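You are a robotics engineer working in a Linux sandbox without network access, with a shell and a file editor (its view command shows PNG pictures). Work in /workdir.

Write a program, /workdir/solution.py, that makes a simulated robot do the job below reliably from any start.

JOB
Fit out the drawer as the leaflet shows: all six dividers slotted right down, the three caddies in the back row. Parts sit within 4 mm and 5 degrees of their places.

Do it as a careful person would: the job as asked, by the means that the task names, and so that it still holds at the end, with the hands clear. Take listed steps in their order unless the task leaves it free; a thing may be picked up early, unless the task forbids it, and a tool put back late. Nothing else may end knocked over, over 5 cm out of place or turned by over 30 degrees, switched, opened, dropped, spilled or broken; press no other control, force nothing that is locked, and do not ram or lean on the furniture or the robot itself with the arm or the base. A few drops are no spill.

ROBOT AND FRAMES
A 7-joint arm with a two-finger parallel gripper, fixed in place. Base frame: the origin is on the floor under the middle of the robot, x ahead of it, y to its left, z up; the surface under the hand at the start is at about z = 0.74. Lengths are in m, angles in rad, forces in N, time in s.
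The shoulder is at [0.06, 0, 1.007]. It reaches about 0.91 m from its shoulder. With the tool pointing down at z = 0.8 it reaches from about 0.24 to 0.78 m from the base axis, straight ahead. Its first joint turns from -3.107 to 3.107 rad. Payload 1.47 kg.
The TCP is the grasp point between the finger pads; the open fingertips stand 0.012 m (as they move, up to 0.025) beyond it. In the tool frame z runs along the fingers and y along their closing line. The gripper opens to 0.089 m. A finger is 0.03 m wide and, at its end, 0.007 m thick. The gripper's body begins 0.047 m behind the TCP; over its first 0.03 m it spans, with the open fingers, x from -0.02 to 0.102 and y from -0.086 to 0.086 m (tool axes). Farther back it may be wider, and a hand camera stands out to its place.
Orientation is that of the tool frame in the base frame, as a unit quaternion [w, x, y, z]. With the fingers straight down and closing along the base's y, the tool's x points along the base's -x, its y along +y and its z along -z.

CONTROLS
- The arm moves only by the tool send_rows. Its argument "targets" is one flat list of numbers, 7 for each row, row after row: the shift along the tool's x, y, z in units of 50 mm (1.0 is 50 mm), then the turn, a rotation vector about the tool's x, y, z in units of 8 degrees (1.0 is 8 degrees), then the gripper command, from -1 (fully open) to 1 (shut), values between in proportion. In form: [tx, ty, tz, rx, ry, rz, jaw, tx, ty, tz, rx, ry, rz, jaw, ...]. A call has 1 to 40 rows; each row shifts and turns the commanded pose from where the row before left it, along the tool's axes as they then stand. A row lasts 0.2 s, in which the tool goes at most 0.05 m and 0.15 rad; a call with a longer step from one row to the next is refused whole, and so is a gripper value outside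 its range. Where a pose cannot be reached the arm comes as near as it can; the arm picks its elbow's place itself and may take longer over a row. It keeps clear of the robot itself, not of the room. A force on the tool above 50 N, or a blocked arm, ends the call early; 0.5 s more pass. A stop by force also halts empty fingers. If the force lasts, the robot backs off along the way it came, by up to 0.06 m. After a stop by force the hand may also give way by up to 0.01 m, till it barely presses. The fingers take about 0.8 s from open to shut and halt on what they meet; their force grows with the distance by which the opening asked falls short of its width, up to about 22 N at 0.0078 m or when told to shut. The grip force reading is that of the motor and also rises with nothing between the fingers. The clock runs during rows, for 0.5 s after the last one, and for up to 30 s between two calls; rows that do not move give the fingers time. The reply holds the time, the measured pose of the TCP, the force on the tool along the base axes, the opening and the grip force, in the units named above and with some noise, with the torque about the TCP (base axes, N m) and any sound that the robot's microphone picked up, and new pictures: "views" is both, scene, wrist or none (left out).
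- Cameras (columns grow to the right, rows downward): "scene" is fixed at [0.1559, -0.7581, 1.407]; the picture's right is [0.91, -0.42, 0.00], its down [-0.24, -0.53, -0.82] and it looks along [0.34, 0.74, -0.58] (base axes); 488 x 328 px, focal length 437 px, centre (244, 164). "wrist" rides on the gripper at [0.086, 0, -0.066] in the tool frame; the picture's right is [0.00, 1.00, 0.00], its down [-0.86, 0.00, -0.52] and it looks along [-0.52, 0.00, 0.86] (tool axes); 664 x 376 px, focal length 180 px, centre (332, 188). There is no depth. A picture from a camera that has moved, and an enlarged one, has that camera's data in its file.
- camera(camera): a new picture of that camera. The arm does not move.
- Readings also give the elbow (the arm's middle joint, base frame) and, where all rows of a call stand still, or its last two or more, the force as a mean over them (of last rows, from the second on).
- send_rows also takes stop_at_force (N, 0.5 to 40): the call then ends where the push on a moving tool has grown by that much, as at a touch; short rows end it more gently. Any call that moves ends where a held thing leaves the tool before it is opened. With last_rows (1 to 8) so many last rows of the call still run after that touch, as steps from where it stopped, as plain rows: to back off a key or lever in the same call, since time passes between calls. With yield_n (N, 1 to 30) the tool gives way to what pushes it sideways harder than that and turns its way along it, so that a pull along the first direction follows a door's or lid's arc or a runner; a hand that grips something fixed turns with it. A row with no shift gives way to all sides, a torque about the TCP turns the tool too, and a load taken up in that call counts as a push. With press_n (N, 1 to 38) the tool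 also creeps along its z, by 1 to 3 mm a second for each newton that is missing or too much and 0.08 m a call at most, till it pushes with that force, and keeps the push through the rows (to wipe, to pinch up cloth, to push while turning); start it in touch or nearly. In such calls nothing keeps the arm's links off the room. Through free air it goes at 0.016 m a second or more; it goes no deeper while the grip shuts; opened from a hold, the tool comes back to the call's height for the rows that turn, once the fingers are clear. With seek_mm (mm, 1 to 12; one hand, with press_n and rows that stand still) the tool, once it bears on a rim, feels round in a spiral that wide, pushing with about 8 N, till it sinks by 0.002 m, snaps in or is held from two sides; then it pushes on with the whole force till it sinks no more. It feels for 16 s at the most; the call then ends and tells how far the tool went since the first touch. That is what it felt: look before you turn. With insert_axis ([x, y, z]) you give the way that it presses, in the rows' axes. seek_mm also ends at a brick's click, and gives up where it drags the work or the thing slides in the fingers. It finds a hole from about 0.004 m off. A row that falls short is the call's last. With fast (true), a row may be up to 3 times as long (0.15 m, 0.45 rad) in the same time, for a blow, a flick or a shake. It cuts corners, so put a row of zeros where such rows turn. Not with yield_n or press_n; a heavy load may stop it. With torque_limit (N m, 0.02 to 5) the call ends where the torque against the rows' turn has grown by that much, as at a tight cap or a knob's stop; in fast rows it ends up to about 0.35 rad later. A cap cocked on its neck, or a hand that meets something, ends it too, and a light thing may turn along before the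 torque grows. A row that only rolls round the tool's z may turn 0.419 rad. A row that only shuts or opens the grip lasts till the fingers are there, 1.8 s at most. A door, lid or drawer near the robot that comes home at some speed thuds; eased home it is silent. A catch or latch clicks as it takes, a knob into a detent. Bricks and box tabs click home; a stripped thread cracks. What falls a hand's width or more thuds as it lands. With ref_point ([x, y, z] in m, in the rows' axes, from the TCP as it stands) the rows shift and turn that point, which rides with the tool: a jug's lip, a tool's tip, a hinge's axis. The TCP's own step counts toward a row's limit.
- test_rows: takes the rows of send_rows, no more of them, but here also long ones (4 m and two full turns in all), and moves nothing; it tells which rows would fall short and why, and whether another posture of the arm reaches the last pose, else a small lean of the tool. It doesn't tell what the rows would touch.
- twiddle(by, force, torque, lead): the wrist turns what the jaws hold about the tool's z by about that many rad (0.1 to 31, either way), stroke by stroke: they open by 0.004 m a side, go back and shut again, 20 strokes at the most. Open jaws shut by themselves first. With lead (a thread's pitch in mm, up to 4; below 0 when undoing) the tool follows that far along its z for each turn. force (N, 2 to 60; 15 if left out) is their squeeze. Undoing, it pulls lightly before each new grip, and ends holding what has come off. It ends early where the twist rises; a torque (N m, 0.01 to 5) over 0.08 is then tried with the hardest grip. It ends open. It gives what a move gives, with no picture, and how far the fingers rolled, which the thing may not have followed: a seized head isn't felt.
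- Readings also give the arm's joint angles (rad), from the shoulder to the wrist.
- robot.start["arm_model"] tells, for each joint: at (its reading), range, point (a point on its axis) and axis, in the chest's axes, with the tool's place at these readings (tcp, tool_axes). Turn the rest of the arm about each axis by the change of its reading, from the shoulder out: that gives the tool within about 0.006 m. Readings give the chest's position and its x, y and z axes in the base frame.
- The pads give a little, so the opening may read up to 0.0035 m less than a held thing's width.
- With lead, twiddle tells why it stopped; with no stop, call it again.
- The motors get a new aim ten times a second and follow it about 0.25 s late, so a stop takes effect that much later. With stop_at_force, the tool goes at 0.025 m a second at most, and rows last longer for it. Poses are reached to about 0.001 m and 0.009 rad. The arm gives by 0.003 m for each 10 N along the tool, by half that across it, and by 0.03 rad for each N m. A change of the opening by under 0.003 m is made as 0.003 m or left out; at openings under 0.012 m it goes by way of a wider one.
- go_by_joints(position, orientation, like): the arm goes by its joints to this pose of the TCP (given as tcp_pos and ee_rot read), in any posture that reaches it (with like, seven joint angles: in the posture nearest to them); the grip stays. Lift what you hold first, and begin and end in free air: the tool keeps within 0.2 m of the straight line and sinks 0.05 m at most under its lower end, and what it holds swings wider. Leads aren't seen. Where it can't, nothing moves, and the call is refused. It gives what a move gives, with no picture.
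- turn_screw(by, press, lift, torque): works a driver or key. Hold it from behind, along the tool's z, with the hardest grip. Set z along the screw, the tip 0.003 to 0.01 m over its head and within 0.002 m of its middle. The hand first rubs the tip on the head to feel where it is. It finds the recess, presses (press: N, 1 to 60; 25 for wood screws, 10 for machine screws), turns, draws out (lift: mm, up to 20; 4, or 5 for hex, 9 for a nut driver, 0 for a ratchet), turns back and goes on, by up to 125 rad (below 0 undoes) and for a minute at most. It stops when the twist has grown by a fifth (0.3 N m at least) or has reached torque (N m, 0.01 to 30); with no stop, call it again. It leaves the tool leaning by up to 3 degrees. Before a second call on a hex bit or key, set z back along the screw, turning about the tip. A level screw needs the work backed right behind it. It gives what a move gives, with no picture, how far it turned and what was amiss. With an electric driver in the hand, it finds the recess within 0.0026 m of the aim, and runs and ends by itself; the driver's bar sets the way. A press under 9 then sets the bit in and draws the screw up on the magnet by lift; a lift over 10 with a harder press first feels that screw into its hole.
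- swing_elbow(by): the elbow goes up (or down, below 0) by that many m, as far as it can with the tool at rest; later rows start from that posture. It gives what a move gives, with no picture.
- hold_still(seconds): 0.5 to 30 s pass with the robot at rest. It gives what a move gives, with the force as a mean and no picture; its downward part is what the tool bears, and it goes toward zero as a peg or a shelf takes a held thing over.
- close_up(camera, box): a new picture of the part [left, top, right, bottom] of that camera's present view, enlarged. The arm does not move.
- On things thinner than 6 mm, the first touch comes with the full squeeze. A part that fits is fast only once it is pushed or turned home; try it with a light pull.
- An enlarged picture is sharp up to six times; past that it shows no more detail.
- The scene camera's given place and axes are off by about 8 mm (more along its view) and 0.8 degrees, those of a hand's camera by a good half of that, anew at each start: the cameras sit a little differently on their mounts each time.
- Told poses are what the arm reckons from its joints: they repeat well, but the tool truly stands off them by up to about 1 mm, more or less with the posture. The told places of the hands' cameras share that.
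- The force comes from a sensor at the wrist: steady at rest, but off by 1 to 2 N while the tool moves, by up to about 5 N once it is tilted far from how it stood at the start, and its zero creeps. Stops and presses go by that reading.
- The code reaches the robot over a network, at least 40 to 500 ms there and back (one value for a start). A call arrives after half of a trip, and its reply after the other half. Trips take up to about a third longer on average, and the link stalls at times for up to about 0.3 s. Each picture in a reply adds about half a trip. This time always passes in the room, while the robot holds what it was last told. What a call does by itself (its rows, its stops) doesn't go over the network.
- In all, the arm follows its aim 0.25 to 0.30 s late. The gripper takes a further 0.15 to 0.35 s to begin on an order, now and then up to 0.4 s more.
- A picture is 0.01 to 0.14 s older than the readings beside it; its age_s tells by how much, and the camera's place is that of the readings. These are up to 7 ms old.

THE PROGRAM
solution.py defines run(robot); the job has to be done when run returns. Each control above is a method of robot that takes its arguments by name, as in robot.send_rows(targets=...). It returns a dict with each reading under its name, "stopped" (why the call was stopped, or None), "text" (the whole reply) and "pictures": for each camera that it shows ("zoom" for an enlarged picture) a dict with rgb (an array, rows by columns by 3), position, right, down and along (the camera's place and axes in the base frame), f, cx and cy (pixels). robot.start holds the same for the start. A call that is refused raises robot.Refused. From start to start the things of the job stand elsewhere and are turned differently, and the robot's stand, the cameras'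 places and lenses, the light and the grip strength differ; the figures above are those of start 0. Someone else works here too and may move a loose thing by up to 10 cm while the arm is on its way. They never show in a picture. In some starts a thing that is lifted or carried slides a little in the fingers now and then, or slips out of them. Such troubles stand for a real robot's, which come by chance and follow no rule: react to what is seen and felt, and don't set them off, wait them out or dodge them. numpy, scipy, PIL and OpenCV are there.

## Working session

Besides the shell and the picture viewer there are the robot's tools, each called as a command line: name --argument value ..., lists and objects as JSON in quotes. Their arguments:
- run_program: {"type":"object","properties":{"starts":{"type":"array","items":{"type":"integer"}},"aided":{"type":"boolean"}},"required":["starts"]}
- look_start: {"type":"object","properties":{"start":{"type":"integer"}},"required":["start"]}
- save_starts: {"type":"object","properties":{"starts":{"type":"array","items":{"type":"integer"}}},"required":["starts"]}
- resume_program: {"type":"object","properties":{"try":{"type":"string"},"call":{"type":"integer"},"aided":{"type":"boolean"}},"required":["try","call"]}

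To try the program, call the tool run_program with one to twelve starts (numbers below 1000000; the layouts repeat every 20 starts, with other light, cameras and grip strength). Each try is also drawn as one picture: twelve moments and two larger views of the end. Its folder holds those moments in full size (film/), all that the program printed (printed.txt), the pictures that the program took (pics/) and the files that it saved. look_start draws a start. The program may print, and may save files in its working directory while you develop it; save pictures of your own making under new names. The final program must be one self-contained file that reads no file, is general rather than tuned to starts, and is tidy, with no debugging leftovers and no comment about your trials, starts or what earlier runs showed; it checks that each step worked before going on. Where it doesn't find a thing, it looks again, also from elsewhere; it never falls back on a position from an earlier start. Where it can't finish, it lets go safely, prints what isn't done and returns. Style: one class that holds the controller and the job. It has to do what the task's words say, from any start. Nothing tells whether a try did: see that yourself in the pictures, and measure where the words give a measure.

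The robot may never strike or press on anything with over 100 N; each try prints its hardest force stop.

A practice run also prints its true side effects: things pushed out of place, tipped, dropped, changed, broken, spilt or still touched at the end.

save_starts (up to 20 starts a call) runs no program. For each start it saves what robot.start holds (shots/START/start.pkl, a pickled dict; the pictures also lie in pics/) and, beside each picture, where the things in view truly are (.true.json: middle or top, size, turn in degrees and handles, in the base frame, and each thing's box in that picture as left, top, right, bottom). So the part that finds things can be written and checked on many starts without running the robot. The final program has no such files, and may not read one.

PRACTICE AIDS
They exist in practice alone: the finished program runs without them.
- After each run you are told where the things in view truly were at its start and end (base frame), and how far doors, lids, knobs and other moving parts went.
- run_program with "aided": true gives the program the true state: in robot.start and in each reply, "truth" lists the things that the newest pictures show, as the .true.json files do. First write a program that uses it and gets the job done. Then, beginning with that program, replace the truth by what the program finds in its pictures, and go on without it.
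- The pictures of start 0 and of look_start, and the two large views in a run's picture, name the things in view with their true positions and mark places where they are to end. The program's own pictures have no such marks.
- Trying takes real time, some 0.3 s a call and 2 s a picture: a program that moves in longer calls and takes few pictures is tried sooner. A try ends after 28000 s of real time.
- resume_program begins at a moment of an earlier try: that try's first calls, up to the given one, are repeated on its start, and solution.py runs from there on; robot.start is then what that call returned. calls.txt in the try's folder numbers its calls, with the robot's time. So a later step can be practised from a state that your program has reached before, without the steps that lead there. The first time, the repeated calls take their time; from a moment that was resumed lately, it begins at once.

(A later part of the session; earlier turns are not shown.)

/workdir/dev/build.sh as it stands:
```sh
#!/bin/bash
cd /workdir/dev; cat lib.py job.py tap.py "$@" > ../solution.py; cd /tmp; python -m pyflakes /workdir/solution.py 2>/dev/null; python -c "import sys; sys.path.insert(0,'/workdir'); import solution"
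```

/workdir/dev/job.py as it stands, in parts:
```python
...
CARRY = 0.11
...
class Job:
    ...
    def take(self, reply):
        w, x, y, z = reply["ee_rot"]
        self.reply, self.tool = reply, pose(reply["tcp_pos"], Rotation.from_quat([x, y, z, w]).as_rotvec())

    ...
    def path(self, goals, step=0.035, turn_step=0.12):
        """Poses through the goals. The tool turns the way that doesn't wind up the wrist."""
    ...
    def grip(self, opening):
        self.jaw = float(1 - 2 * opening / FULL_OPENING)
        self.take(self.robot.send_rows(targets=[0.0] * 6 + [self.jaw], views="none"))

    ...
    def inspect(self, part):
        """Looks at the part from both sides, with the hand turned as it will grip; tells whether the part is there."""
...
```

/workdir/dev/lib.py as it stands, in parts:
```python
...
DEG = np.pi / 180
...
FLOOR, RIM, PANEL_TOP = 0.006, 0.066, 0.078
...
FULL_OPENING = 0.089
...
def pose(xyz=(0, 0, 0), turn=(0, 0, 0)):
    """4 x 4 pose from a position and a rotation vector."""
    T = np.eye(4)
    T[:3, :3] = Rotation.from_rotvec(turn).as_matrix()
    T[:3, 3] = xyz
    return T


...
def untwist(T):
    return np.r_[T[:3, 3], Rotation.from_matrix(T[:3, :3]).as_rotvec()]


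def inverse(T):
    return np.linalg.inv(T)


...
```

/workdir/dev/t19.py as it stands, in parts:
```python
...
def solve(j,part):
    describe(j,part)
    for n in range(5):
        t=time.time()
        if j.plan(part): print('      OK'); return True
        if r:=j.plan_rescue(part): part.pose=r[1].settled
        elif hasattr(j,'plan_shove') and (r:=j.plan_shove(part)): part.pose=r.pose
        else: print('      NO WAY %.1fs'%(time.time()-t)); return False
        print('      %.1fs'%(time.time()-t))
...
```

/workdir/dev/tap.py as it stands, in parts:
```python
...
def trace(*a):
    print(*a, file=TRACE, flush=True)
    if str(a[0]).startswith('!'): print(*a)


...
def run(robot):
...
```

```bash
cd /workdir/dev; ./build.sh; sed -i 's/part.pose=r.pose$/part.pose=S.pose(r.shift-0.015*S.unit(r.shift))@part.pose/' t19.py; python t19.py 026_start21 023_start22 023_start27 029_start21 022_start7 022_start11 022_start5 022_start8 2>&1 | cut -c1-170
```

```text
026_start21 full-width divider mid [ -6. 176.  18.] x [ 1. -0.  0.] z [-0.   -0.84 -0.54] r 0.57
        rescue cost 264 rest tilt 125 [ -3.41  69.94 106.74] w 6 open 0.02 tilts [43, 55] tcp [ 0.   0.  -2.5] z [0. 0. 1.]
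      3.7s
        rescue cost 55 rest tilt 0 [ 20. 144.  66.] w 6 open 0.038 tilts [45, 0] tcp [ 0.   0.  58.5] z [ 0.  0. -1.]
      1.4s
      OK
023_start22 short divider mid [ -82. -160.   27.] x [ 1. -0.  0.] z [-0.    0.28  0.96] r 0.51
        shove [-1. -0. -0.] 0.03 tip [ -12.83 -174.47   21.66] y [ 0. -1. -0.] lean 0
      1.5s
        rescue cost 17 rest tilt 0 [124.  -0.  66.] w 6 open 0.014 tilts [22, 15] tcp [-51.54   0.    46.82] z [ 0.26  0.   -0.97]
      0.2s
      OK
023_start27 caddy mid [ -78. -326.   27.] x [ 0.01 -0.    1.  ] z [ 0.44 -0.9  -0.  ] r 0.68
        rescue cost 171 rest tilt 90 [ 0.   24.35 89.4 ] w 86 open 0.089 tilts [0, 0] tcp [6.36 0.   4.65] z [-1.  0.  0.]
      0.8s
        rescue cost 19 rest tilt 0 [-128.89 -284.3    -0.08] w 6 open 0.014 tilts [45, 45] tcp [11.28  0.   71.28] z [-0.71 -0.   -0.71]
      0.5s
      OK
029_start21 short divider mid [ -81. -163.   28.] x [ 0.99 -0.15  0.  ] z [-0.  0.  1.] r 0.55
        shove [-1. -0.  0.] 0.03 tip [ -12.5  -175.5    21.96] y [-0. -1. -0.] lean 0
      7.5s
        rescue cost 15 rest tilt 0 [ 20. 144.  66.] w 6 open 0.014 tilts [0, 0] tcp [-54.    0.   46.5] z [ 0.  0. -1.]
      0.1s
      OK
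022_start7 long divider mid [ -9. 170.  28.] x [-1. -0.  0.] z [0. 0. 1.] r 0.60
        shove [ 1. -0.  0.] 0.05 tip [-150.02  165.86   40.05] y [-0. -1.  0.] lean 0
      5.3s
        rescue cost 31 rest tilt 0 [-124.    0.   66.] w 6 open 0.014 tilts [15, 15] tcp [-110.46    0.     46.82] z [-0.26 -0.   -0.97]
      0.2s
      OK
022_start11 long divider mid [ -9. 172.  26.] x [-1.  0. -0.] z [0.   0.41 0.91] r 0.58
        shove [ 1.  0. -0.] 0.03 tip [-150.54  168.06   39.17] y [-0. -1. -0.] lean 0
      8.4s
        rescue cost 92 rest tilt 0 [ 20. 144.  66.] w 6 open 0.05 tilts [21, 0] tcp [-126.     0.    46.5] z [ 0.  0. -1.]
      0.5s
      OK
022_start5 full-width divider mid [ 20. 162.  27.] x [-1.   -0.01  0.  ] z [-0.    0.31 -0.95] r 0.46
        rescue cost 294 rest tilt 125 [ -3.41  24.06 106.74] w 6 open 0.014 tilts [18, 55] tcp [-144.     0.     9.5] z [0. 0. 1.]
      1.0s
        rescue cost 54 rest tilt 0 [ 20. 144.  66.] w 6 open 0.038 tilts [45, 0] tcp [ 0.   0.  58.5] z [ 0.  0. -1.]
      1.7s
      OK
022_start8 short divider mid [-89.  95.  45.] x [-0.7   0.35  0.62] z [ 0.26  0.94 -0.23] r 0.42
      NO WAY 6.0s
```

```bash
cd /workdir; grep -H "held thing left" runs/02[1-9]_*/trace.txt runs/03*/trace.txt runs/01*/trace.txt 2>/dev/null | grep "  stop" | sed 's/runs.//; s/.trace.txt//; s/MAIN.do_step.//; s/the held thing left.*\[/[/' | cut -c1-150 | head -40; grep -h "slid in\|slipped" runs/02[3-9]_*/trace.txt runs/030*/trace.txt | grep trouble | sed 's/.*the \(.*\) sli/\1 sli/' | sort | uniq -c
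```

```text
023_start22:   stop 174 236.7 insert/travel/move stopped in row 5: ['heard: thud']
023_start27:   stop 469 756.1 insert/travel/move stopped in row 5: ['heard: thud']
026_start21:   stop 232 359.3 insert/travel/move stopped in row 5: []
026_start24:   stop 244 438.3 pick_up/travel/move stopped in row 3: []
026_start24:   stop 320 567.5 pick_up/travel/move stopped in row 3: []
029_start21:   stop 168 273.8 insert/travel/move stopped in row 5: ['heard: thud']
029_start24:   stop 282 483.0 pick_up/travel/move stopped in row 3: []
030_start21:   stop 70 113.8 insert/travel/move stopped in row 5: ['heard: thud']
030_start27:   stop 118 214.3 pick_up/travel/move stopped in row 3: []
017_start6:   stop 67 113.0 pick_up/travel/move stopped in row 3: []
018_start6:   stop 280 375.7 insert/travel/move stopped in row 7: ['heard: thud']
      8 caddy slid in the fingers
      1 caddy slipped out
     10 full-width divider slid in the fingers
      7 long divider slid in the fingers
      1 middle divider slid in the fingers
      7 short divider slid in the fingers
```

```bash
cd /workdir/dev; cat > drop3.py <<'E'


def MAIN(job):
    rng = np.random.default_rng(int(job.robot.start['pictures']['scene']['rgb'].sum()) + SEED)
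    plain, dropped = job.insert, []

    def insert(goal):
        part = job.held.part
        if any(p is part for p in dropped) or rng.random() > P_DROP:
            dropped.append(part)
            return plain(goal)
        dropped.append(part)
        end = job.drawer @ goal @ pose((0, 0, CARRY - FLOOR)) @ inverse(job.held.pose)
        poses = job.path([job.aim, end])
        u = rng.random()
        n = 0 if u < 0.15 else min(int(rng.integers(1, 4)), len(poses) - 1) if u < 0.85 else int(rng.integers(0, len(poses)))
        poses = (poses + [end, end])[:n + 3]
        jaw = float(1 - 2 * 0.012 / FULL_OPENING)
        rows = [np.r_[untwist(inverse(a) @ b) / ([0.05] * 3 + [8 * DEG] * 3), jaw if i >= n - 1 else 1.0] for i, (a, b) in enumerate(zip(poses, poses[1:]))]
        job.take(job.robot.send_rows(targets=np.ravel(rows).tolist(), views="none")); job.aim = job.tool.copy()
        job.grip(0)
        trace('!DROP', part.shape.name[:6], job.robot.calls)
        raise RuntimeError('dropped')
    job.insert = insert
    job.run()


P_DROP = 0.6
SEED = 0
E
sed -i "s/    if str(a\[0\]).startswith('!'): print(\*a)/    if str(a[0]).startswith('!') and 'dropped' not in a: print(*a)/" tap.py
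./build.sh drop3.py
```

```text
(no output)
```

run_program --starts '[0,1,2,4,5,6,7,8]' --aided true

```text
start 0: the program ran to its end; ended at 1012 s after 558 calls; force stops 0; side effects: none; picture: runs/039_start0/film.png
truly, at the start (base frame, m): long divider middle [0.45, 0.272, 0.777], turned 0.0 degrees; long divider middle [0.45, 0.232, 0.777], turned 0.0 degrees; full-width divider middle [0.45, 0.193, 0.777], turned 0.0 degrees; middle divider middle [0.45, -0.184, 0.777], turned 0.0 degrees; short divider middle [0.375, -0.219, 0.777], turned 0.0 degrees; short divider middle [0.525, -0.22, 0.777], turned 0.0 degrees; oak caddy middle [0.334, -0.278, 0.788], turned 0.0 degrees; oak caddy middle [0.45, -0.279, 0.788], turned 0.0 degrees; oak caddy middle [0.566, -0.279, 0.788], turned 0.0 degrees; grooved drawer middle [0.444, 0.005, 0.788], turned -90.0 degrees; parts board middle [0.45, -0.01, 0.751], turned -90.0 degrees; orange t-shirt middle [0.47, -0.445, 0.759], its own corners (two of the hem, then the upper outer ends) [[0.542, -0.399, 0.742], [0.561, -0.41, 0.742], [0.508, -0.495, 0.741], [0.534, -0.493, 0.742]], the middle of its top edge [0.375, -0.456, 0.761], 23% lying open
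truly, at the end (base frame, m): long divider middle [0.462, -0.041, 0.783], turned 0.0 degrees; long divider middle [0.462, 0.052, 0.783], turned 0.0 degrees; full-width divider middle [0.521, 0.006, 0.783], turned 90.0 degrees; middle divider middle [0.462, 0.051, 0.783], turned -90.0 degrees; short divider middle [0.404, 0.098, 0.783], turned -90.0 degrees; short divider middle [0.405, -0.087, 0.783], turned 90.0 degrees; oak caddy middle [0.553, -0.089, 0.794], turned 90.0 degrees; oak caddy middle [0.553, 0.005, 0.794], turned 90.0 degrees; oak caddy middle [0.553, 0.099, 0.794], turned 90.0 degrees; grooved drawer middle [0.444, 0.006, 0.788], turned -90.0 degrees; parts board middle [0.45, -0.01, 0.751], turned -90.0 degrees; drawer leaflet middle [0.876, -0.099, 0.873], turned -79.0 degrees; orange t-shirt middle [0.47, -0.445, 0.759], its own corners (two of the hem, then the upper outer ends) [[0.542, -0.399, 0.742], [0.561, -0.41, 0.742], [0.508, -0.495, 0.741], [0.534, -0.493, 0.742]], the middle of its top edge [0.375, -0.456, 0.761], 23% lying open
! trouble 79.4 long divider the long divider slid in the fingers
!DROP full-w 119
! trouble 424.8 middle divider the middle divider slid in the fingers
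!DROP short  274
! trouble 639.7 short divider the short divider slid in the fingers
!DROP short  371
! trouble 698.0 short divider the fingers met something on their way to the short divider
! trouble 721.9 short divider the fingers met something on their way to the short divider
!DROP caddy 491
All six dividers and three caddies are in their places.
! end: calls 558 pics 179 time 1012.0 cpu 104

start 1: the program ran to its end; ended at 767 s after 410 calls; force stops 0; side effects: none; picture: runs/039_start1/film.png
truly, at the start (base frame, m): long divider middle [0.267, 0.511, 0.777], turned 45.0 degrees; long divider middle [0.295, 0.483, 0.777], turned 45.0 degrees; full-width divider middle [0.323, 0.454, 0.777], turned 45.0 degrees; middle divider middle [0.59, 0.188, 0.777], turned 45.0 degrees; short divider middle [0.562, 0.11, 0.777], turned 45.0 degrees; short divider middle [0.668, 0.216, 0.777], turned 45.0 degrees; oak caddy middle [0.575, 0.039, 0.788], turned 45.0 degrees; oak caddy middle [0.657, 0.122, 0.788], turned 45.0 degrees; oak caddy middle [0.738, 0.204, 0.788], turned 45.0 degrees; grooved drawer middle [0.451, 0.318, 0.788], turned -45.0 degrees; parts board middle [0.467, 0.311, 0.751], turned -45.0 degrees
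truly, at the end (base frame, m): long divider middle [0.497, 0.297, 0.783], turned 45.0 degrees; long divider middle [0.431, 0.364, 0.783], turned -135.0 degrees; full-width divider middle [0.505, 0.372, 0.783], turned 135.0 degrees; middle divider middle [0.431, 0.363, 0.783], turned -45.0 degrees; short divider middle [0.357, 0.355, 0.783], turned -45.0 degrees; short divider middle [0.657, 0.199, 0.766], turned 46.0 degrees; oak caddy middle [0.575, 0.039, 0.788], turned 45.0 degrees; oak caddy middle [0.658, 0.12, 0.788], turned 44.0 degrees; oak caddy middle [0.739, 0.203, 0.788], turned 46.0 degrees; grooved drawer middle [0.451, 0.318, 0.788], turned -45.0 degrees; parts board middle [0.467, 0.311, 0.751], turned -45.0 degrees; orange t-shirt middle [0.789, 0.018, 0.759], its own corners (two of the hem, then the upper outer ends) [[0.807, 0.101, 0.742], [0.828, 0.107, 0.742], [0.851, 0.009, 0.741], [0.868, 0.029, 0.742]], the middle of its top edge [0.729, -0.057, 0.761], 23% lying open; drawer leaflet middle [0.833, 0.504, 0.873], turned -48.0 degrees
!DROP long d 39
!DROP long d 108
!DROP full-w 161
! trouble 436.0 full-width divider the full-width divider slid in the fingers
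!DROP short  347
Stopped: the fingers can't get at the short divider. Not put in: short divider, caddy, caddy, caddy.
! end: calls 410 pics 131 time 766.9 cpu 110

start 2: the program ran to its end; ended at 882 s after 459 calls; force stops 0; side effects: none; picture: runs/039_start2/film.png
truly, at the start (base frame, m): long divider middle [0.196, 0.582, 0.777], turned 45.0 degrees; long divider middle [0.224, 0.553, 0.777], turned 45.0 degrees; full-width divider middle [0.253, 0.525, 0.777], turned 45.0 degrees; middle divider middle [0.519, 0.259, 0.777], turned 45.0 degrees; short divider middle [0.491, 0.181, 0.777], turned 45.0 degrees; short divider middle [0.597, 0.287, 0.777], turned 45.0 degrees; oak caddy middle [0.504, 0.11, 0.788], turned 45.0 degrees; oak caddy middle [0.586, 0.192, 0.788], turned 45.0 degrees; oak caddy middle [0.668, 0.274, 0.788], turned 45.0 degrees; orange t-shirt middle [0.718, 0.089, 0.759], its own corners (two of the hem, then the upper outer ends) [[0.736, 0.172, 0.742], [0.757, 0.178, 0.742], [0.78, 0.08, 0.741], [0.797, 0.1, 0.742]], the middle of its top edge [0.658, 0.014, 0.761], 23% lying open
truly, at the end (base frame, m): long divider middle [0.426, 0.368, 0.783], turned 45.0 degrees; long divider middle [0.36, 0.435, 0.783], turned 45.0 degrees; full-width divider middle [0.434, 0.443, 0.783], turned 135.0 degrees; middle divider middle [0.361, 0.434, 0.783], turned -45.0 degrees; short divider middle [0.287, 0.426, 0.783], turned -45.0 degrees; short divider middle [0.418, 0.295, 0.783], turned 135.0 degrees; oak caddy middle [0.524, 0.399, 0.794], turned 135.0 degrees; oak caddy middle [0.458, 0.465, 0.794], turned 135.0 degrees; oak caddy middle [0.391, 0.531, 0.794], turned 135.0 degrees; grooved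 drawer middle [0.38, 0.388, 0.788], turned -45.0 degrees; parts board middle [0.396, 0.382, 0.751], turned -45.0 degrees; drawer leaflet middle [0.624, 0.631, 0.873], turned -36.0 degrees; orange t-shirt middle [0.718, 0.089, 0.759], its own corners (two of the hem, then the upper outer ends) [[0.736, 0.172, 0.742], [0.757, 0.178, 0.742], [0.78, 0.08, 0.741], [0.797, 0.1, 0.742]], the middle of its top edge [0.658, 0.014, 0.761], 23% lying open
!DROP long d 71
!DROP short  222
! trouble 736.6 caddy stopped in row 3: the held thing left the tool; the commanded pose is now the me
!DROP caddy 401
! trouble 823.8 caddy the caddy slid in the fingers
All six dividers and three caddies are in their places.
! end: calls 459 pics 156 time 881.7 cpu 112

start 4: the program ran to its end; ended at 658 s after 344 calls; force stops 0; side effects: none; picture: runs/039_start4/film.png
truly, at the start (base frame, m): long divider middle [0.196, 0.582, 0.777], turned 45.0 degrees; long divider middle [0.224, 0.553, 0.777], turned 45.0 degrees; full-width divider middle [0.253, 0.525, 0.777], turned 45.0 degrees; middle divider middle [0.519, 0.259, 0.777], turned 45.0 degrees; short divider middle [0.491, 0.181, 0.777], turned 45.0 degrees; short divider middle [0.597, 0.287, 0.777], turned 45.0 degrees; oak caddy middle [0.504, 0.11, 0.788], turned 45.0 degrees; oak caddy middle [0.586, 0.192, 0.788], turned 45.0 degrees; oak caddy middle [0.668, 0.274, 0.788], turned 45.0 degrees
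truly, at the end (base frame, m): long divider middle [0.427, 0.368, 0.783], turned -135.0 degrees; long divider middle [0.36, 0.434, 0.783], turned 45.0 degrees; full-width divider middle [0.435, 0.442, 0.783], turned 135.0 degrees; middle divider middle [0.361, 0.434, 0.783], turned -45.0 degrees; short divider middle [0.287, 0.426, 0.783], turned -45.0 degrees; short divider middle [0.586, 0.27, 0.766], turned 45.0 degrees; oak caddy middle [0.504, 0.11, 0.788], turned 45.0 degrees; oak caddy middle [0.587, 0.192, 0.788], turned 44.0 degrees; oak caddy middle [0.669, 0.274, 0.788], turned 46.0 degrees; grooved drawer middle [0.38, 0.388, 0.788], turned -45.0 degrees; parts board middle [0.396, 0.382, 0.751], turned -45.0 degrees; orange t-shirt middle [0.718, 0.089, 0.759], its own corners (two of the hem, then the upper outer ends) [[0.736, 0.172, 0.742], [0.757, 0.178, 0.742], [0.78, 0.08, 0.741], [0.797, 0.1, 0.742]], the middle of its top edge [0.658, 0.014, 0.761], 23% lying open; drawer leaflet middle [0.706, 0.579, 0.873], turned -33.0 degrees
!DROP long d 71
!DROP full-w 163
! trouble 564.2 short divider stopped in row 3: the held thing left the tool; the commanded pose is now the me
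!DROP short  315
Stopped: the fingers can't get at the short divider. Not put in: short divider, caddy, caddy, caddy.
! end: calls 344 pics 115 time 657.6 cpu 108

start 5: the program ran to its end; ended at 337 s after 158 calls; force stops 0; side effects: none; picture: runs/039_start5/film.png
truly, at the start (base frame, m): long divider middle [0.4, 0.272, 0.777], turned 0.0 degrees; long divider middle [0.4, 0.232, 0.777], turned 0.0 degrees; full-width divider middle [0.4, 0.192, 0.777], turned 0.0 degrees; middle divider middle [0.4, -0.185, 0.777], turned 0.0 degrees; short divider middle [0.325, -0.22, 0.777], turned 0.0 degrees; short divider middle [0.475, -0.22, 0.777], turned 0.0 degrees; oak caddy middle [0.284, -0.279, 0.788], turned 0.0 degrees; oak caddy middle [0.4, -0.279, 0.788], turned 0.0 degrees; oak caddy middle [0.516, -0.279, 0.788], turned 0.0 degrees; grooved drawer middle [0.394, 0.005, 0.788], turned -90.0 degrees; parts board middle [0.4, -0.01, 0.751], turned -90.0 degrees; drawer leaflet middle [0.735, -0.089, 0.873], turned -87.0 degrees
truly, at the end (base frame, m): long divider middle [0.668, 0.081, 0.748], turned 137.0 degrees; long divider middle [0.412, 0.052, 0.783], turned 0.0 degrees; full-width divider middle [0.4, 0.191, 0.777], turned 0.0 degrees; middle divider middle [0.4, -0.185, 0.777], turned 0.0 degrees; short divider middle [0.325, -0.22, 0.777], turned 0.0 degrees; short divider middle [0.475, -0.22, 0.777], turned 0.0 degrees; oak caddy middle [0.284, -0.279, 0.788], turned 0.0 degrees; oak caddy middle [0.4, -0.279, 0.788], turned 0.0 degrees; oak caddy middle [0.516, -0.279, 0.788], turned 0.0 degrees; grooved drawer middle [0.393, 0.005, 0.788], turned -90.0 degrees; parts board middle [0.4, -0.01, 0.751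], turned -90.0 degrees; folded orange t-shirt middle [0.757, 0.471, 0.769], turned 1.0 degrees; folded orange t-shirt middle [0.752, 0.465, 0.75], turned -1.0 degrees; drawer leaflet middle [0.562, -0.256, 0.829], turned -96.0 degrees; sock tray middle [1.045, 0.31, 0.76], turned 180.0 degrees
!DROP long d 71
! trouble 301.9 long divider the long divider didn't come up freely
Stopped: the fingers can't get at the long divider. Not put in: long divider, full-width divider, middle divider, short divider, short divider, caddy, caddy, caddy.
! end: calls 158 pics 55 time 337.3 cpu 76

start 6: the program ran to its end; ended at 221 s after 116 calls; force stops 0; side effects: drawer long is still touched; picture: runs/039_start6/film.png
truly, at the start (base frame, m): long divider middle [0.4, 0.272, 0.777], turned 0.0 degrees; long divider middle [0.4, 0.232, 0.777], turned 0.0 degrees; full-width divider middle [0.4, 0.192, 0.777], turned 0.0 degrees; middle divider middle [0.4, -0.185, 0.777], turned 0.0 degrees; short divider middle [0.325, -0.22, 0.777], turned 0.0 degrees; short divider middle [0.475, -0.22, 0.777], turned 0.0 degrees; oak caddy middle [0.284, -0.279, 0.788], turned 0.0 degrees; oak caddy middle [0.4, -0.279, 0.788], turned 0.0 degrees; oak caddy middle [0.516, -0.279, 0.788], turned 0.0 degrees; grooved drawer middle [0.394, 0.005, 0.788], turned -90.0 degrees; parts board middle [0.4, -0.01, 0.751], turned -90.0 degrees; orange t-shirt middle [0.42, -0.445, 0.759], its own corners (two of the hem, then the upper outer ends) [[0.492, -0.399, 0.742], [0.511, -0.41, 0.742], [0.458, -0.495, 0.741], [0.484, -0.493, 0.742]], the middle of its top edge [0.325, -0.456, 0.761], 23% lying open
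truly, at the end (base frame, m): long divider middle [0.429, 0.166, 0.865], turned -163.0 degrees; long divider middle [0.412, 0.052, 0.783], turned 0.0 degrees; full-width divider middle [0.4, 0.19, 0.777], turned 0.0 degrees; middle divider middle [0.4, -0.185, 0.777], turned 0.0 degrees; short divider middle [0.325, -0.22, 0.777], turned 0.0 degrees; short divider middle [0.475, -0.22, 0.777], turned 0.0 degrees; oak caddy middle [0.284, -0.279, 0.788], turned 0.0 degrees; oak caddy middle [0.4, -0.279, 0.788], turned 0.0 degrees; oak caddy middle [0.516, -0.279, 0.788], turned 0.0 degrees; grooved drawer middle [0.394, 0.005, 0.788], turned -90.0 degrees; parts board middle [0.4, -0.01, 0.751], turned -90.0 degrees; orange t-shirt middle [0.421, 0.428, 0.757], its own corners (two of the hem, then the upper outer ends) [[0.296, 0.386, 0.742], [0.256, 0.417, 0.742], [0.377, 0.5, 0.741], [0.349, 0.502, 0.741]], the middle of its top edge [0.533, 0.407, 0.742], 25% lying open
!DROP long d 71
! trouble 163.6 long divider the long divider didn't come up freely
! trouble 220.7 long divider the arm fell short
! CRASH Traceback (most recent call last):
  File "solution.py", line 1590, in run
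    MAIN(tap.job)
    ~~~~^^^^^^^^^
  File "solution.py", line 1620, in MAIN
    job.run()
    ~~~~~~~^^
  File "solution.py", line 1539, in run
    self.do_step(shape, place)
    ~~~~~~~~~~~~^^^^^^^^^^^^^^
  File "solution.py", line 1494, in do_step
    self.unwind()
    ~~~~~~~~~~~^^
  File "solution.py", line 910, in unwind
    trace('! unwind', self.reply['time'], np.array(self.reply['joint angles'])) #dbg
    ~~~~~^^^^^^^^^^^^^^^^^^^^^^^^^^^^^^^^^^^^^^^^^^^^^^^^^^^^^^^^^^^^^^^^^^^^^^
  File "solution.py", line 1555, in trace
    if str(a[0]).startswith('!') and 'dropped' not in a: print(*a)
                                     ^^^^^^^^^^^^^^^^^^
ValueError: The truth value of an array with more than one element is ambiguous. Use a.any() or a.all()

! end: calls 116 pics 40 time 220.7 cpu 42

start 7: the program ran to its end; ended at 227 s after 94 calls; force stops 0; side effects: drawer long is still touched; picture: runs/039_start7/film.png
truly, at the start (base frame, m): long divider middle [0.337, 0.511, 0.777], turned 45.0 degrees; long divider middle [0.366, 0.483, 0.777], turned 45.0 degrees; full-width divider middle [0.394, 0.454, 0.777], turned 45.0 degrees; middle divider middle [0.661, 0.188, 0.777], turned 45.0 degrees; short divider middle [0.632, 0.11, 0.777], turned 45.0 degrees; short divider middle [0.738, 0.216, 0.777], turned 45.0 degrees; oak caddy middle [0.645, 0.04, 0.788], turned 45.0 degrees; oak caddy middle [0.727, 0.122, 0.788], turned 45.0 degrees; oak caddy middle [0.809, 0.204, 0.788], turned 45.0 degrees; grooved drawer middle [0.522, 0.318, 0.788], turned -45.0 degrees; parts board middle [0.537, 0.311, 0.751], turned -45.0 degrees
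truly, at the end (base frame, m): long divider middle [0.337, 0.511, 0.777], turned 45.0 degrees; long divider middle [0.46, 0.24, 0.862], turned -47.0 degrees; full-width divider middle [0.394, 0.455, 0.777], turned 45.0 degrees; middle divider middle [0.661, 0.188, 0.777], turned 45.0 degrees; short divider middle [0.632, 0.11, 0.777], turned 45.0 degrees; short divider middle [0.738, 0.216, 0.777], turned 45.0 degrees; oak caddy middle [0.645, 0.039, 0.788], turned 45.0 degrees; oak caddy middle [0.727, 0.122, 0.788], turned 45.0 degrees; oak caddy middle [0.809, 0.204, 0.788], turned 45.0 degrees; grooved drawer middle [0.522, 0.318, 0.788], turned -45.0 degrees; parts board middle [0.537, 0.311, 0.751], turned -45.0 degrees
!DROP long d 39
! trouble 226.4 long divider the arm fell short
! CRASH Traceback (most recent call last):
  File "solution.py", line 1590, in run
    MAIN(tap.job)
    ~~~~^^^^^^^^^
  File "solution.py", line 1620, in MAIN
    job.run()
    ~~~~~~~^^
  File "solution.py", line 1539, in run
    self.do_step(shape, place)
    ~~~~~~~~~~~~^^^^^^^^^^^^^^
  File "solution.py", line 1494, in do_step
    self.unwind()
    ~~~~~~~~~~~^^
  File "solution.py", line 910, in unwind
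    trace('! unwind', self.reply['time'], np.array(self.reply['joint angles'])) #dbg
    ~~~~~^^^^^^^^^^^^^^^^^^^^^^^^^^^^^^^^^^^^^^^^^^^^^^^^^^^^^^^^^^^^^^^^^^^^^^
  File "solution.py", line 1555, in trace
    if str(a[0]).startswith('!') and 'dropped' not in a: print(*a)
                                     ^^^^^^^^^^^^^^^^^^
ValueError: The truth value of an array with more than one element is ambiguous. Use a.any() or a.all()

! end: calls 94 pics 30 time 226.4 cpu 53

start 8: the program ran to its end; ended at 141 s after 83 calls; force stops 0; side effects: none; picture: runs/039_start8/film.png
truly, at the start (base frame, m): long divider middle [0.161, 0.546, 0.777], turned 45.0 degrees; long divider middle [0.189, 0.518, 0.777], turned 45.0 degrees; full-width divider middle [0.217, 0.49, 0.777], turned 45.0 degrees; middle divider middle [0.484, 0.223, 0.777], turned 45.0 degrees; short divider middle [0.456, 0.145, 0.777], turned 45.0 degrees; short divider middle [0.562, 0.252, 0.777], turned 45.0 degrees; oak caddy middle [0.468, 0.075, 0.788], turned 45.0 degrees; oak caddy middle [0.55, 0.157, 0.788], turned 45.0 degrees; oak caddy middle [0.632, 0.239, 0.788], turned 45.0 degrees; grooved drawer middle [0.345, 0.353, 0.788], turned -45.0 degrees; parts board middle [0.36, 0.347, 0.751], turned -45.0 degrees; orange t-shirt middle [0.065, 0.671, 0.757], its own corners (two of the hem, then the upper outer ends) [[0.006, 0.553, 0.742], [-0.044, 0.547, 0.742], [-0.017, 0.691, 0.741], [-0.038, 0.673, 0.741]], the middle of its top edge [0.159, 0.735, 0.742], 25% lying open
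truly, at the end (base frame, m): long divider middle [0.284, 0.432, 0.789], turned 39.0 degrees; long divider middle [0.325, 0.399, 0.783], turned 45.0 degrees; full-width divider middle [0.217, 0.49, 0.777], turned 45.0 degrees; middle divider middle [0.484, 0.223, 0.777], turned 45.0 degrees; short divider middle [0.456, 0.145, 0.777], turned 45.0 degrees; short divider middle [0.562, 0.252, 0.777], turned 45.0 degrees; oak caddy middle [0.468, 0.075, 0.788], turned 45.0 degrees; oak caddy middle [0.55, 0.157, 0.788], turned 45.0 degrees; oak caddy middle [0.632, 0.239, 0.788], turned 45.0 degrees; grooved drawer middle [0.345, 0.353, 0.788], turned -45.0 degrees; parts board middle [0.36, 0.347, 0.751], turned -45.0 degrees; orange t-shirt middle [0.065, 0.671, 0.757], its own corners (two of the hem, then the upper outer ends) [[0.006, 0.553, 0.742], [-0.044, 0.547, 0.742], [-0.017, 0.691, 0.741], [-0.038, 0.673, 0.741]], the middle of its top edge [0.159, 0.735, 0.742], 25% lying open; drawer leaflet middle [0.684, 0.505, 0.873], turned -47.0 degrees
!DROP long d 71
Stopped: the fingers can't get at the long divider. Not put in: long divider, full-width divider, middle divider, short divider, short divider, caddy, caddy, caddy.
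! end: calls 83 pics 32 time 140.6 cpu 34
```

```bash
cd /workdir/dev; sed -i "s/ and 'dropped' not in a: print/ and str(a[-1]) != 'dropped': print/" tap.py; cat > ev.sh <<'E'
#!/bin/bash
# events only
grep "DROP\|search\|rescue\|shove\|trouble\|shut\|lift\|set down\|short \[\|unwind\|press\|stop .*\(take_hold\|travel\|shove\)\|inspect.*tilt [1-9][0-9]" /workdir/runs/$1/trace.txt | grep -v "lift 0.006[01]* [01]\.\|dropped" | sed 's/inspect \[[^]]*\]/inspect/; s/  */ /g' | cut -c1-150 | sed -n "${2:-1},${3:-60}p"
E
chmod +x ev.sh; for r in 5 6 7 8; do echo == $r; ./ev.sh 039_start$r; done
```

```text
== 5
!DROP long d 71
 search []
 search ['0.91 537 0.90', '0.91 539 0.90']
 inspect 0.93 273 at [ -6.77 207.86 0.46] tilt 18
 shove [1. 0. 0.] 0.03 tip [-148.18 217.22 21.34] y [1. 0. 0.] lean 15
 search ['0.84 344 0.80', '0.85 352 0.80', '0.85 348 0.80', '0.84 343 0.79']
 inspect 0.85 228 at [ 29.02 211.46 0.43] tilt 23
 rescue cost 59 rest tilt 0 [124. 0. 66.] w 6 open 0.023 tilts [16, 15] tcp [-123.54 0. 46.82] z [ 0.26 0. -0.97]
 shut 0.0067 [0.2, 3.8, 0.5]
 lift 0.0064 1.3
 set down [-0.51 0.46 -1.55] 0.0061 [0.5, 0.4, 0.9]
 search ['0.92 422 1.15', '0.92 422 1.15', '0.67 158 0.63', '0.92 422 1.15', '0.68 155 0.66']
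 inspect 0.94 301 at [220.19 35.3 32.11] tilt 90
 rescue cost 85 rest tilt 0 [124. -0. 66.] w 6 open 0.035 tilts [48, 45] tcp [101.28 0. 49.28] z [-0.71 -0. -0.71]
 shut 0.0253 [1.4, -1.3, 5.2]
 lift 0.0221 -3.1
 lift 0.0157 -3.0
 stop 140 299.0 MAIN/do_step/rescue/lift/move stopped in row 8: the force on the tool changed by as much a []
! trouble 301.9 long divider the long divider didn't come up freely
 inspect 0.09 28 at [246.33 98.3 30.39] tilt 110
 search ['0.94 693 2.23', '0.94 693 2.23', '0.94 696 2.23', '0.94 693 2.23', '0.94 696 2.23']
 inspect 0.81 259 at [236.58 55.08 -1.32] tilt 90
== 6
!DROP long d 71
 search ['0.76 303 1.01', '0.76 300 1.01', '0.76 303 1.01', '0.77 307 1.01', '0.76 305 1.01']
 inspect 0.81 261 at [-10.39 199.59 7.8 ] tilt 59
 rescue cost 16 rest tilt 0 [ 20. 144. 66.] w 6 open 0.035 tilts [29, 0] tcp [ 0. 0. 46.5] z [ 0. 0. -1.]
 shut 0.0061 [-4.8, -20.2, 18.6]
 lift 0.0061 -1.1
 lift 0.0 -0.1
 stop 90 161.1 MAIN/do_step/rescue/lift/move stopped in row 1: the held thing left the tool; the commande []
! trouble 163.6 long divider the long divider didn't come up freely
 inspect 0.27 84 at [ -9.9 243.58 76.82] tilt 153
 search ['0.80 379 0.93', '0.80 379 0.93', '0.80 377 0.93']
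 inspect 0.72 234 at [-11.05 199.92 1.25] tilt 42
 rescue cost 8 rest tilt 0 [ 20. 144. 66.] w 6 open 0.014 tilts [42, 0] tcp [-36. 0. 46.5] z [ 0. 0. -1.]
 shut 0.0061 [-0.5, -2.0, 2.4]
 short [ 0.5 -5.12 -1.73 29.83 10.29 -30.8 ] [-0.66 -0.53 1.02 2.48 0.56 1.01 -0.05] []
! trouble 220.7 long divider the arm fell short
! unwind 220.7 [-0.66 -0.53 1.02 2.48 0.56 1.01 -0.05]
 self.unwind()
 File "solution.py", line 910, in unwind
 trace('! unwind', self.reply['time'], np.array(self.reply['joint angles'])) #dbg
== 7
 lift 0.0059 0.5
!DROP long d 39
 search ['0.82 332 0.94', '0.82 332 0.94', '0.82 330 0.93', '0.82 338 0.94', '0.82 328 0.93']
 inspect 0.85 281 at [ -8.27 199.14 17.69] tilt 90
 shove [1. 0. 0.] 0.07 tip [-149.69 229.09 17.5 ] y [-0. -1. 0.] lean 0
 search ['0.80 315 1.10', '0.80 313 1.09', '0.80 317 1.10', '0.80 315 1.10', '0.80 313 1.09']
 inspect 0.79 262 at [ 64.2 197.43 17.57] tilt 90
 rescue cost 278 rest tilt 123 [-43.69 -92.55 107.24] w 56 open 0.064 tilts [15, 37] tcp [-106.36 9.11 28. ] z [-0.26 -0.97 -0. ]
 shut 0.0562 [1.2, -1.1, 0.2]
 lift 0.0562 0.3
 lift 0.0562 0.3
 set down [ 0.98 0.37 -0.69] 0.0562 [-1.3, 1.3, 0.3]
 inspect 0.82 294 at [-38.97 -81.07 74.95] tilt 88
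 rescue cost 64 rest tilt 0 [-124. -0. 66.] w 6 open 0.05 tilts [45, 30] tcp [-40.75 0. 47.77] z [-0.5 -0. -0.87]
 stop 90 217.1 MAIN/do_step/rescue/take_hold/grip stopped in row 1: the held thing left the tool; the commande []
 shut 0.0183 [0.2, 4.5, 10.3]
 lift 0.0125 -6.8
 lift 0.0059 0.5
 short [ 5.24 -4.84 -9.52 17.98 -18.08 18.28] [ 0.72 0.03 -0.05 2.22 -0.65 0.92 1.88] []
! trouble 226.4 long divider the arm fell short
! unwind 226.4 [ 0.72 0.03 -0.05 2.22 -0.65 0.92 1.88]
 self.unwind()
 File "solution.py", line 910, in unwind
 trace('! unwind', self.reply['time'], np.array(self.reply['joint angles'])) #dbg
== 8
!DROP long d 71
 search ['0.83 423 1.37', '0.83 423 1.37', '0.83 423 1.37', '0.83 423 1.37', '0.83 423 1.37']
 inspect 0.75 242 at [ -2.65 126.67 39.45] tilt 88
```

```bash
cd /workdir; ls; ls dev; wc -l dev/lib.py dev/job.py dev/tap.py dev/drop3.py; cat dev/build.sh; ls runs | tail -5
```

```text
dev
pics
runs
shots
solution.py
start0
trace.txt
v
addtint.py
build.sh
cache_022_start5.npy
cache_022_start7.npy
cache_022_start8.npy
cache_023_start22.npy
cache_023_start27.npy
cache_026_start21.npy
cache_029_start21.npy
core.py
data.py
drop1.py
drop2.py
drop3.py
dropposes.pkl
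drops.pkl
ev.sh
exp1.py
exp2.py
exp3.py
exp4.py
exp5.py
fit1.py
fit2.pkl
fit2.py
fit3.pkl
fit3.py
fit4.py
fitcaddy.py
geo.py
grip.py
job.py
job_v1.py
job_v2.py
job_v3.py
lib.py
lib_v1.py
lib_v2.py
lib_v3.py
mkdrops.py
o1.py
pics.py
port.py
port2.py
port3.py
proto.py
show.py
state.py
t1.py
t10.py
t11.py
t12.py
t13.py
t14.py
t15.py
t16.py
t17.py
t18.py
t19.py
t2.py
t20.py
t21.py
t3.py
t4.py
t5.py
t6.py
t7.py
t8.py
t9.py
tap.py
tr.sh
  768 dev/lib.py
  776 dev/job.py
   51 dev/tap.py
   29 dev/drop3.py
 1624 total
#!/bin/bash
cd /workdir/dev; cat lib.py job.py tap.py "$@" > ../solution.py; cd /tmp; python -m pyflakes /workdir/solution.py 2>/dev/null; python -c "import sys; sys.path.insert(0,'/workdir'); import solution"
039_start4
039_start5
039_start6
039_start7
039_start8
```

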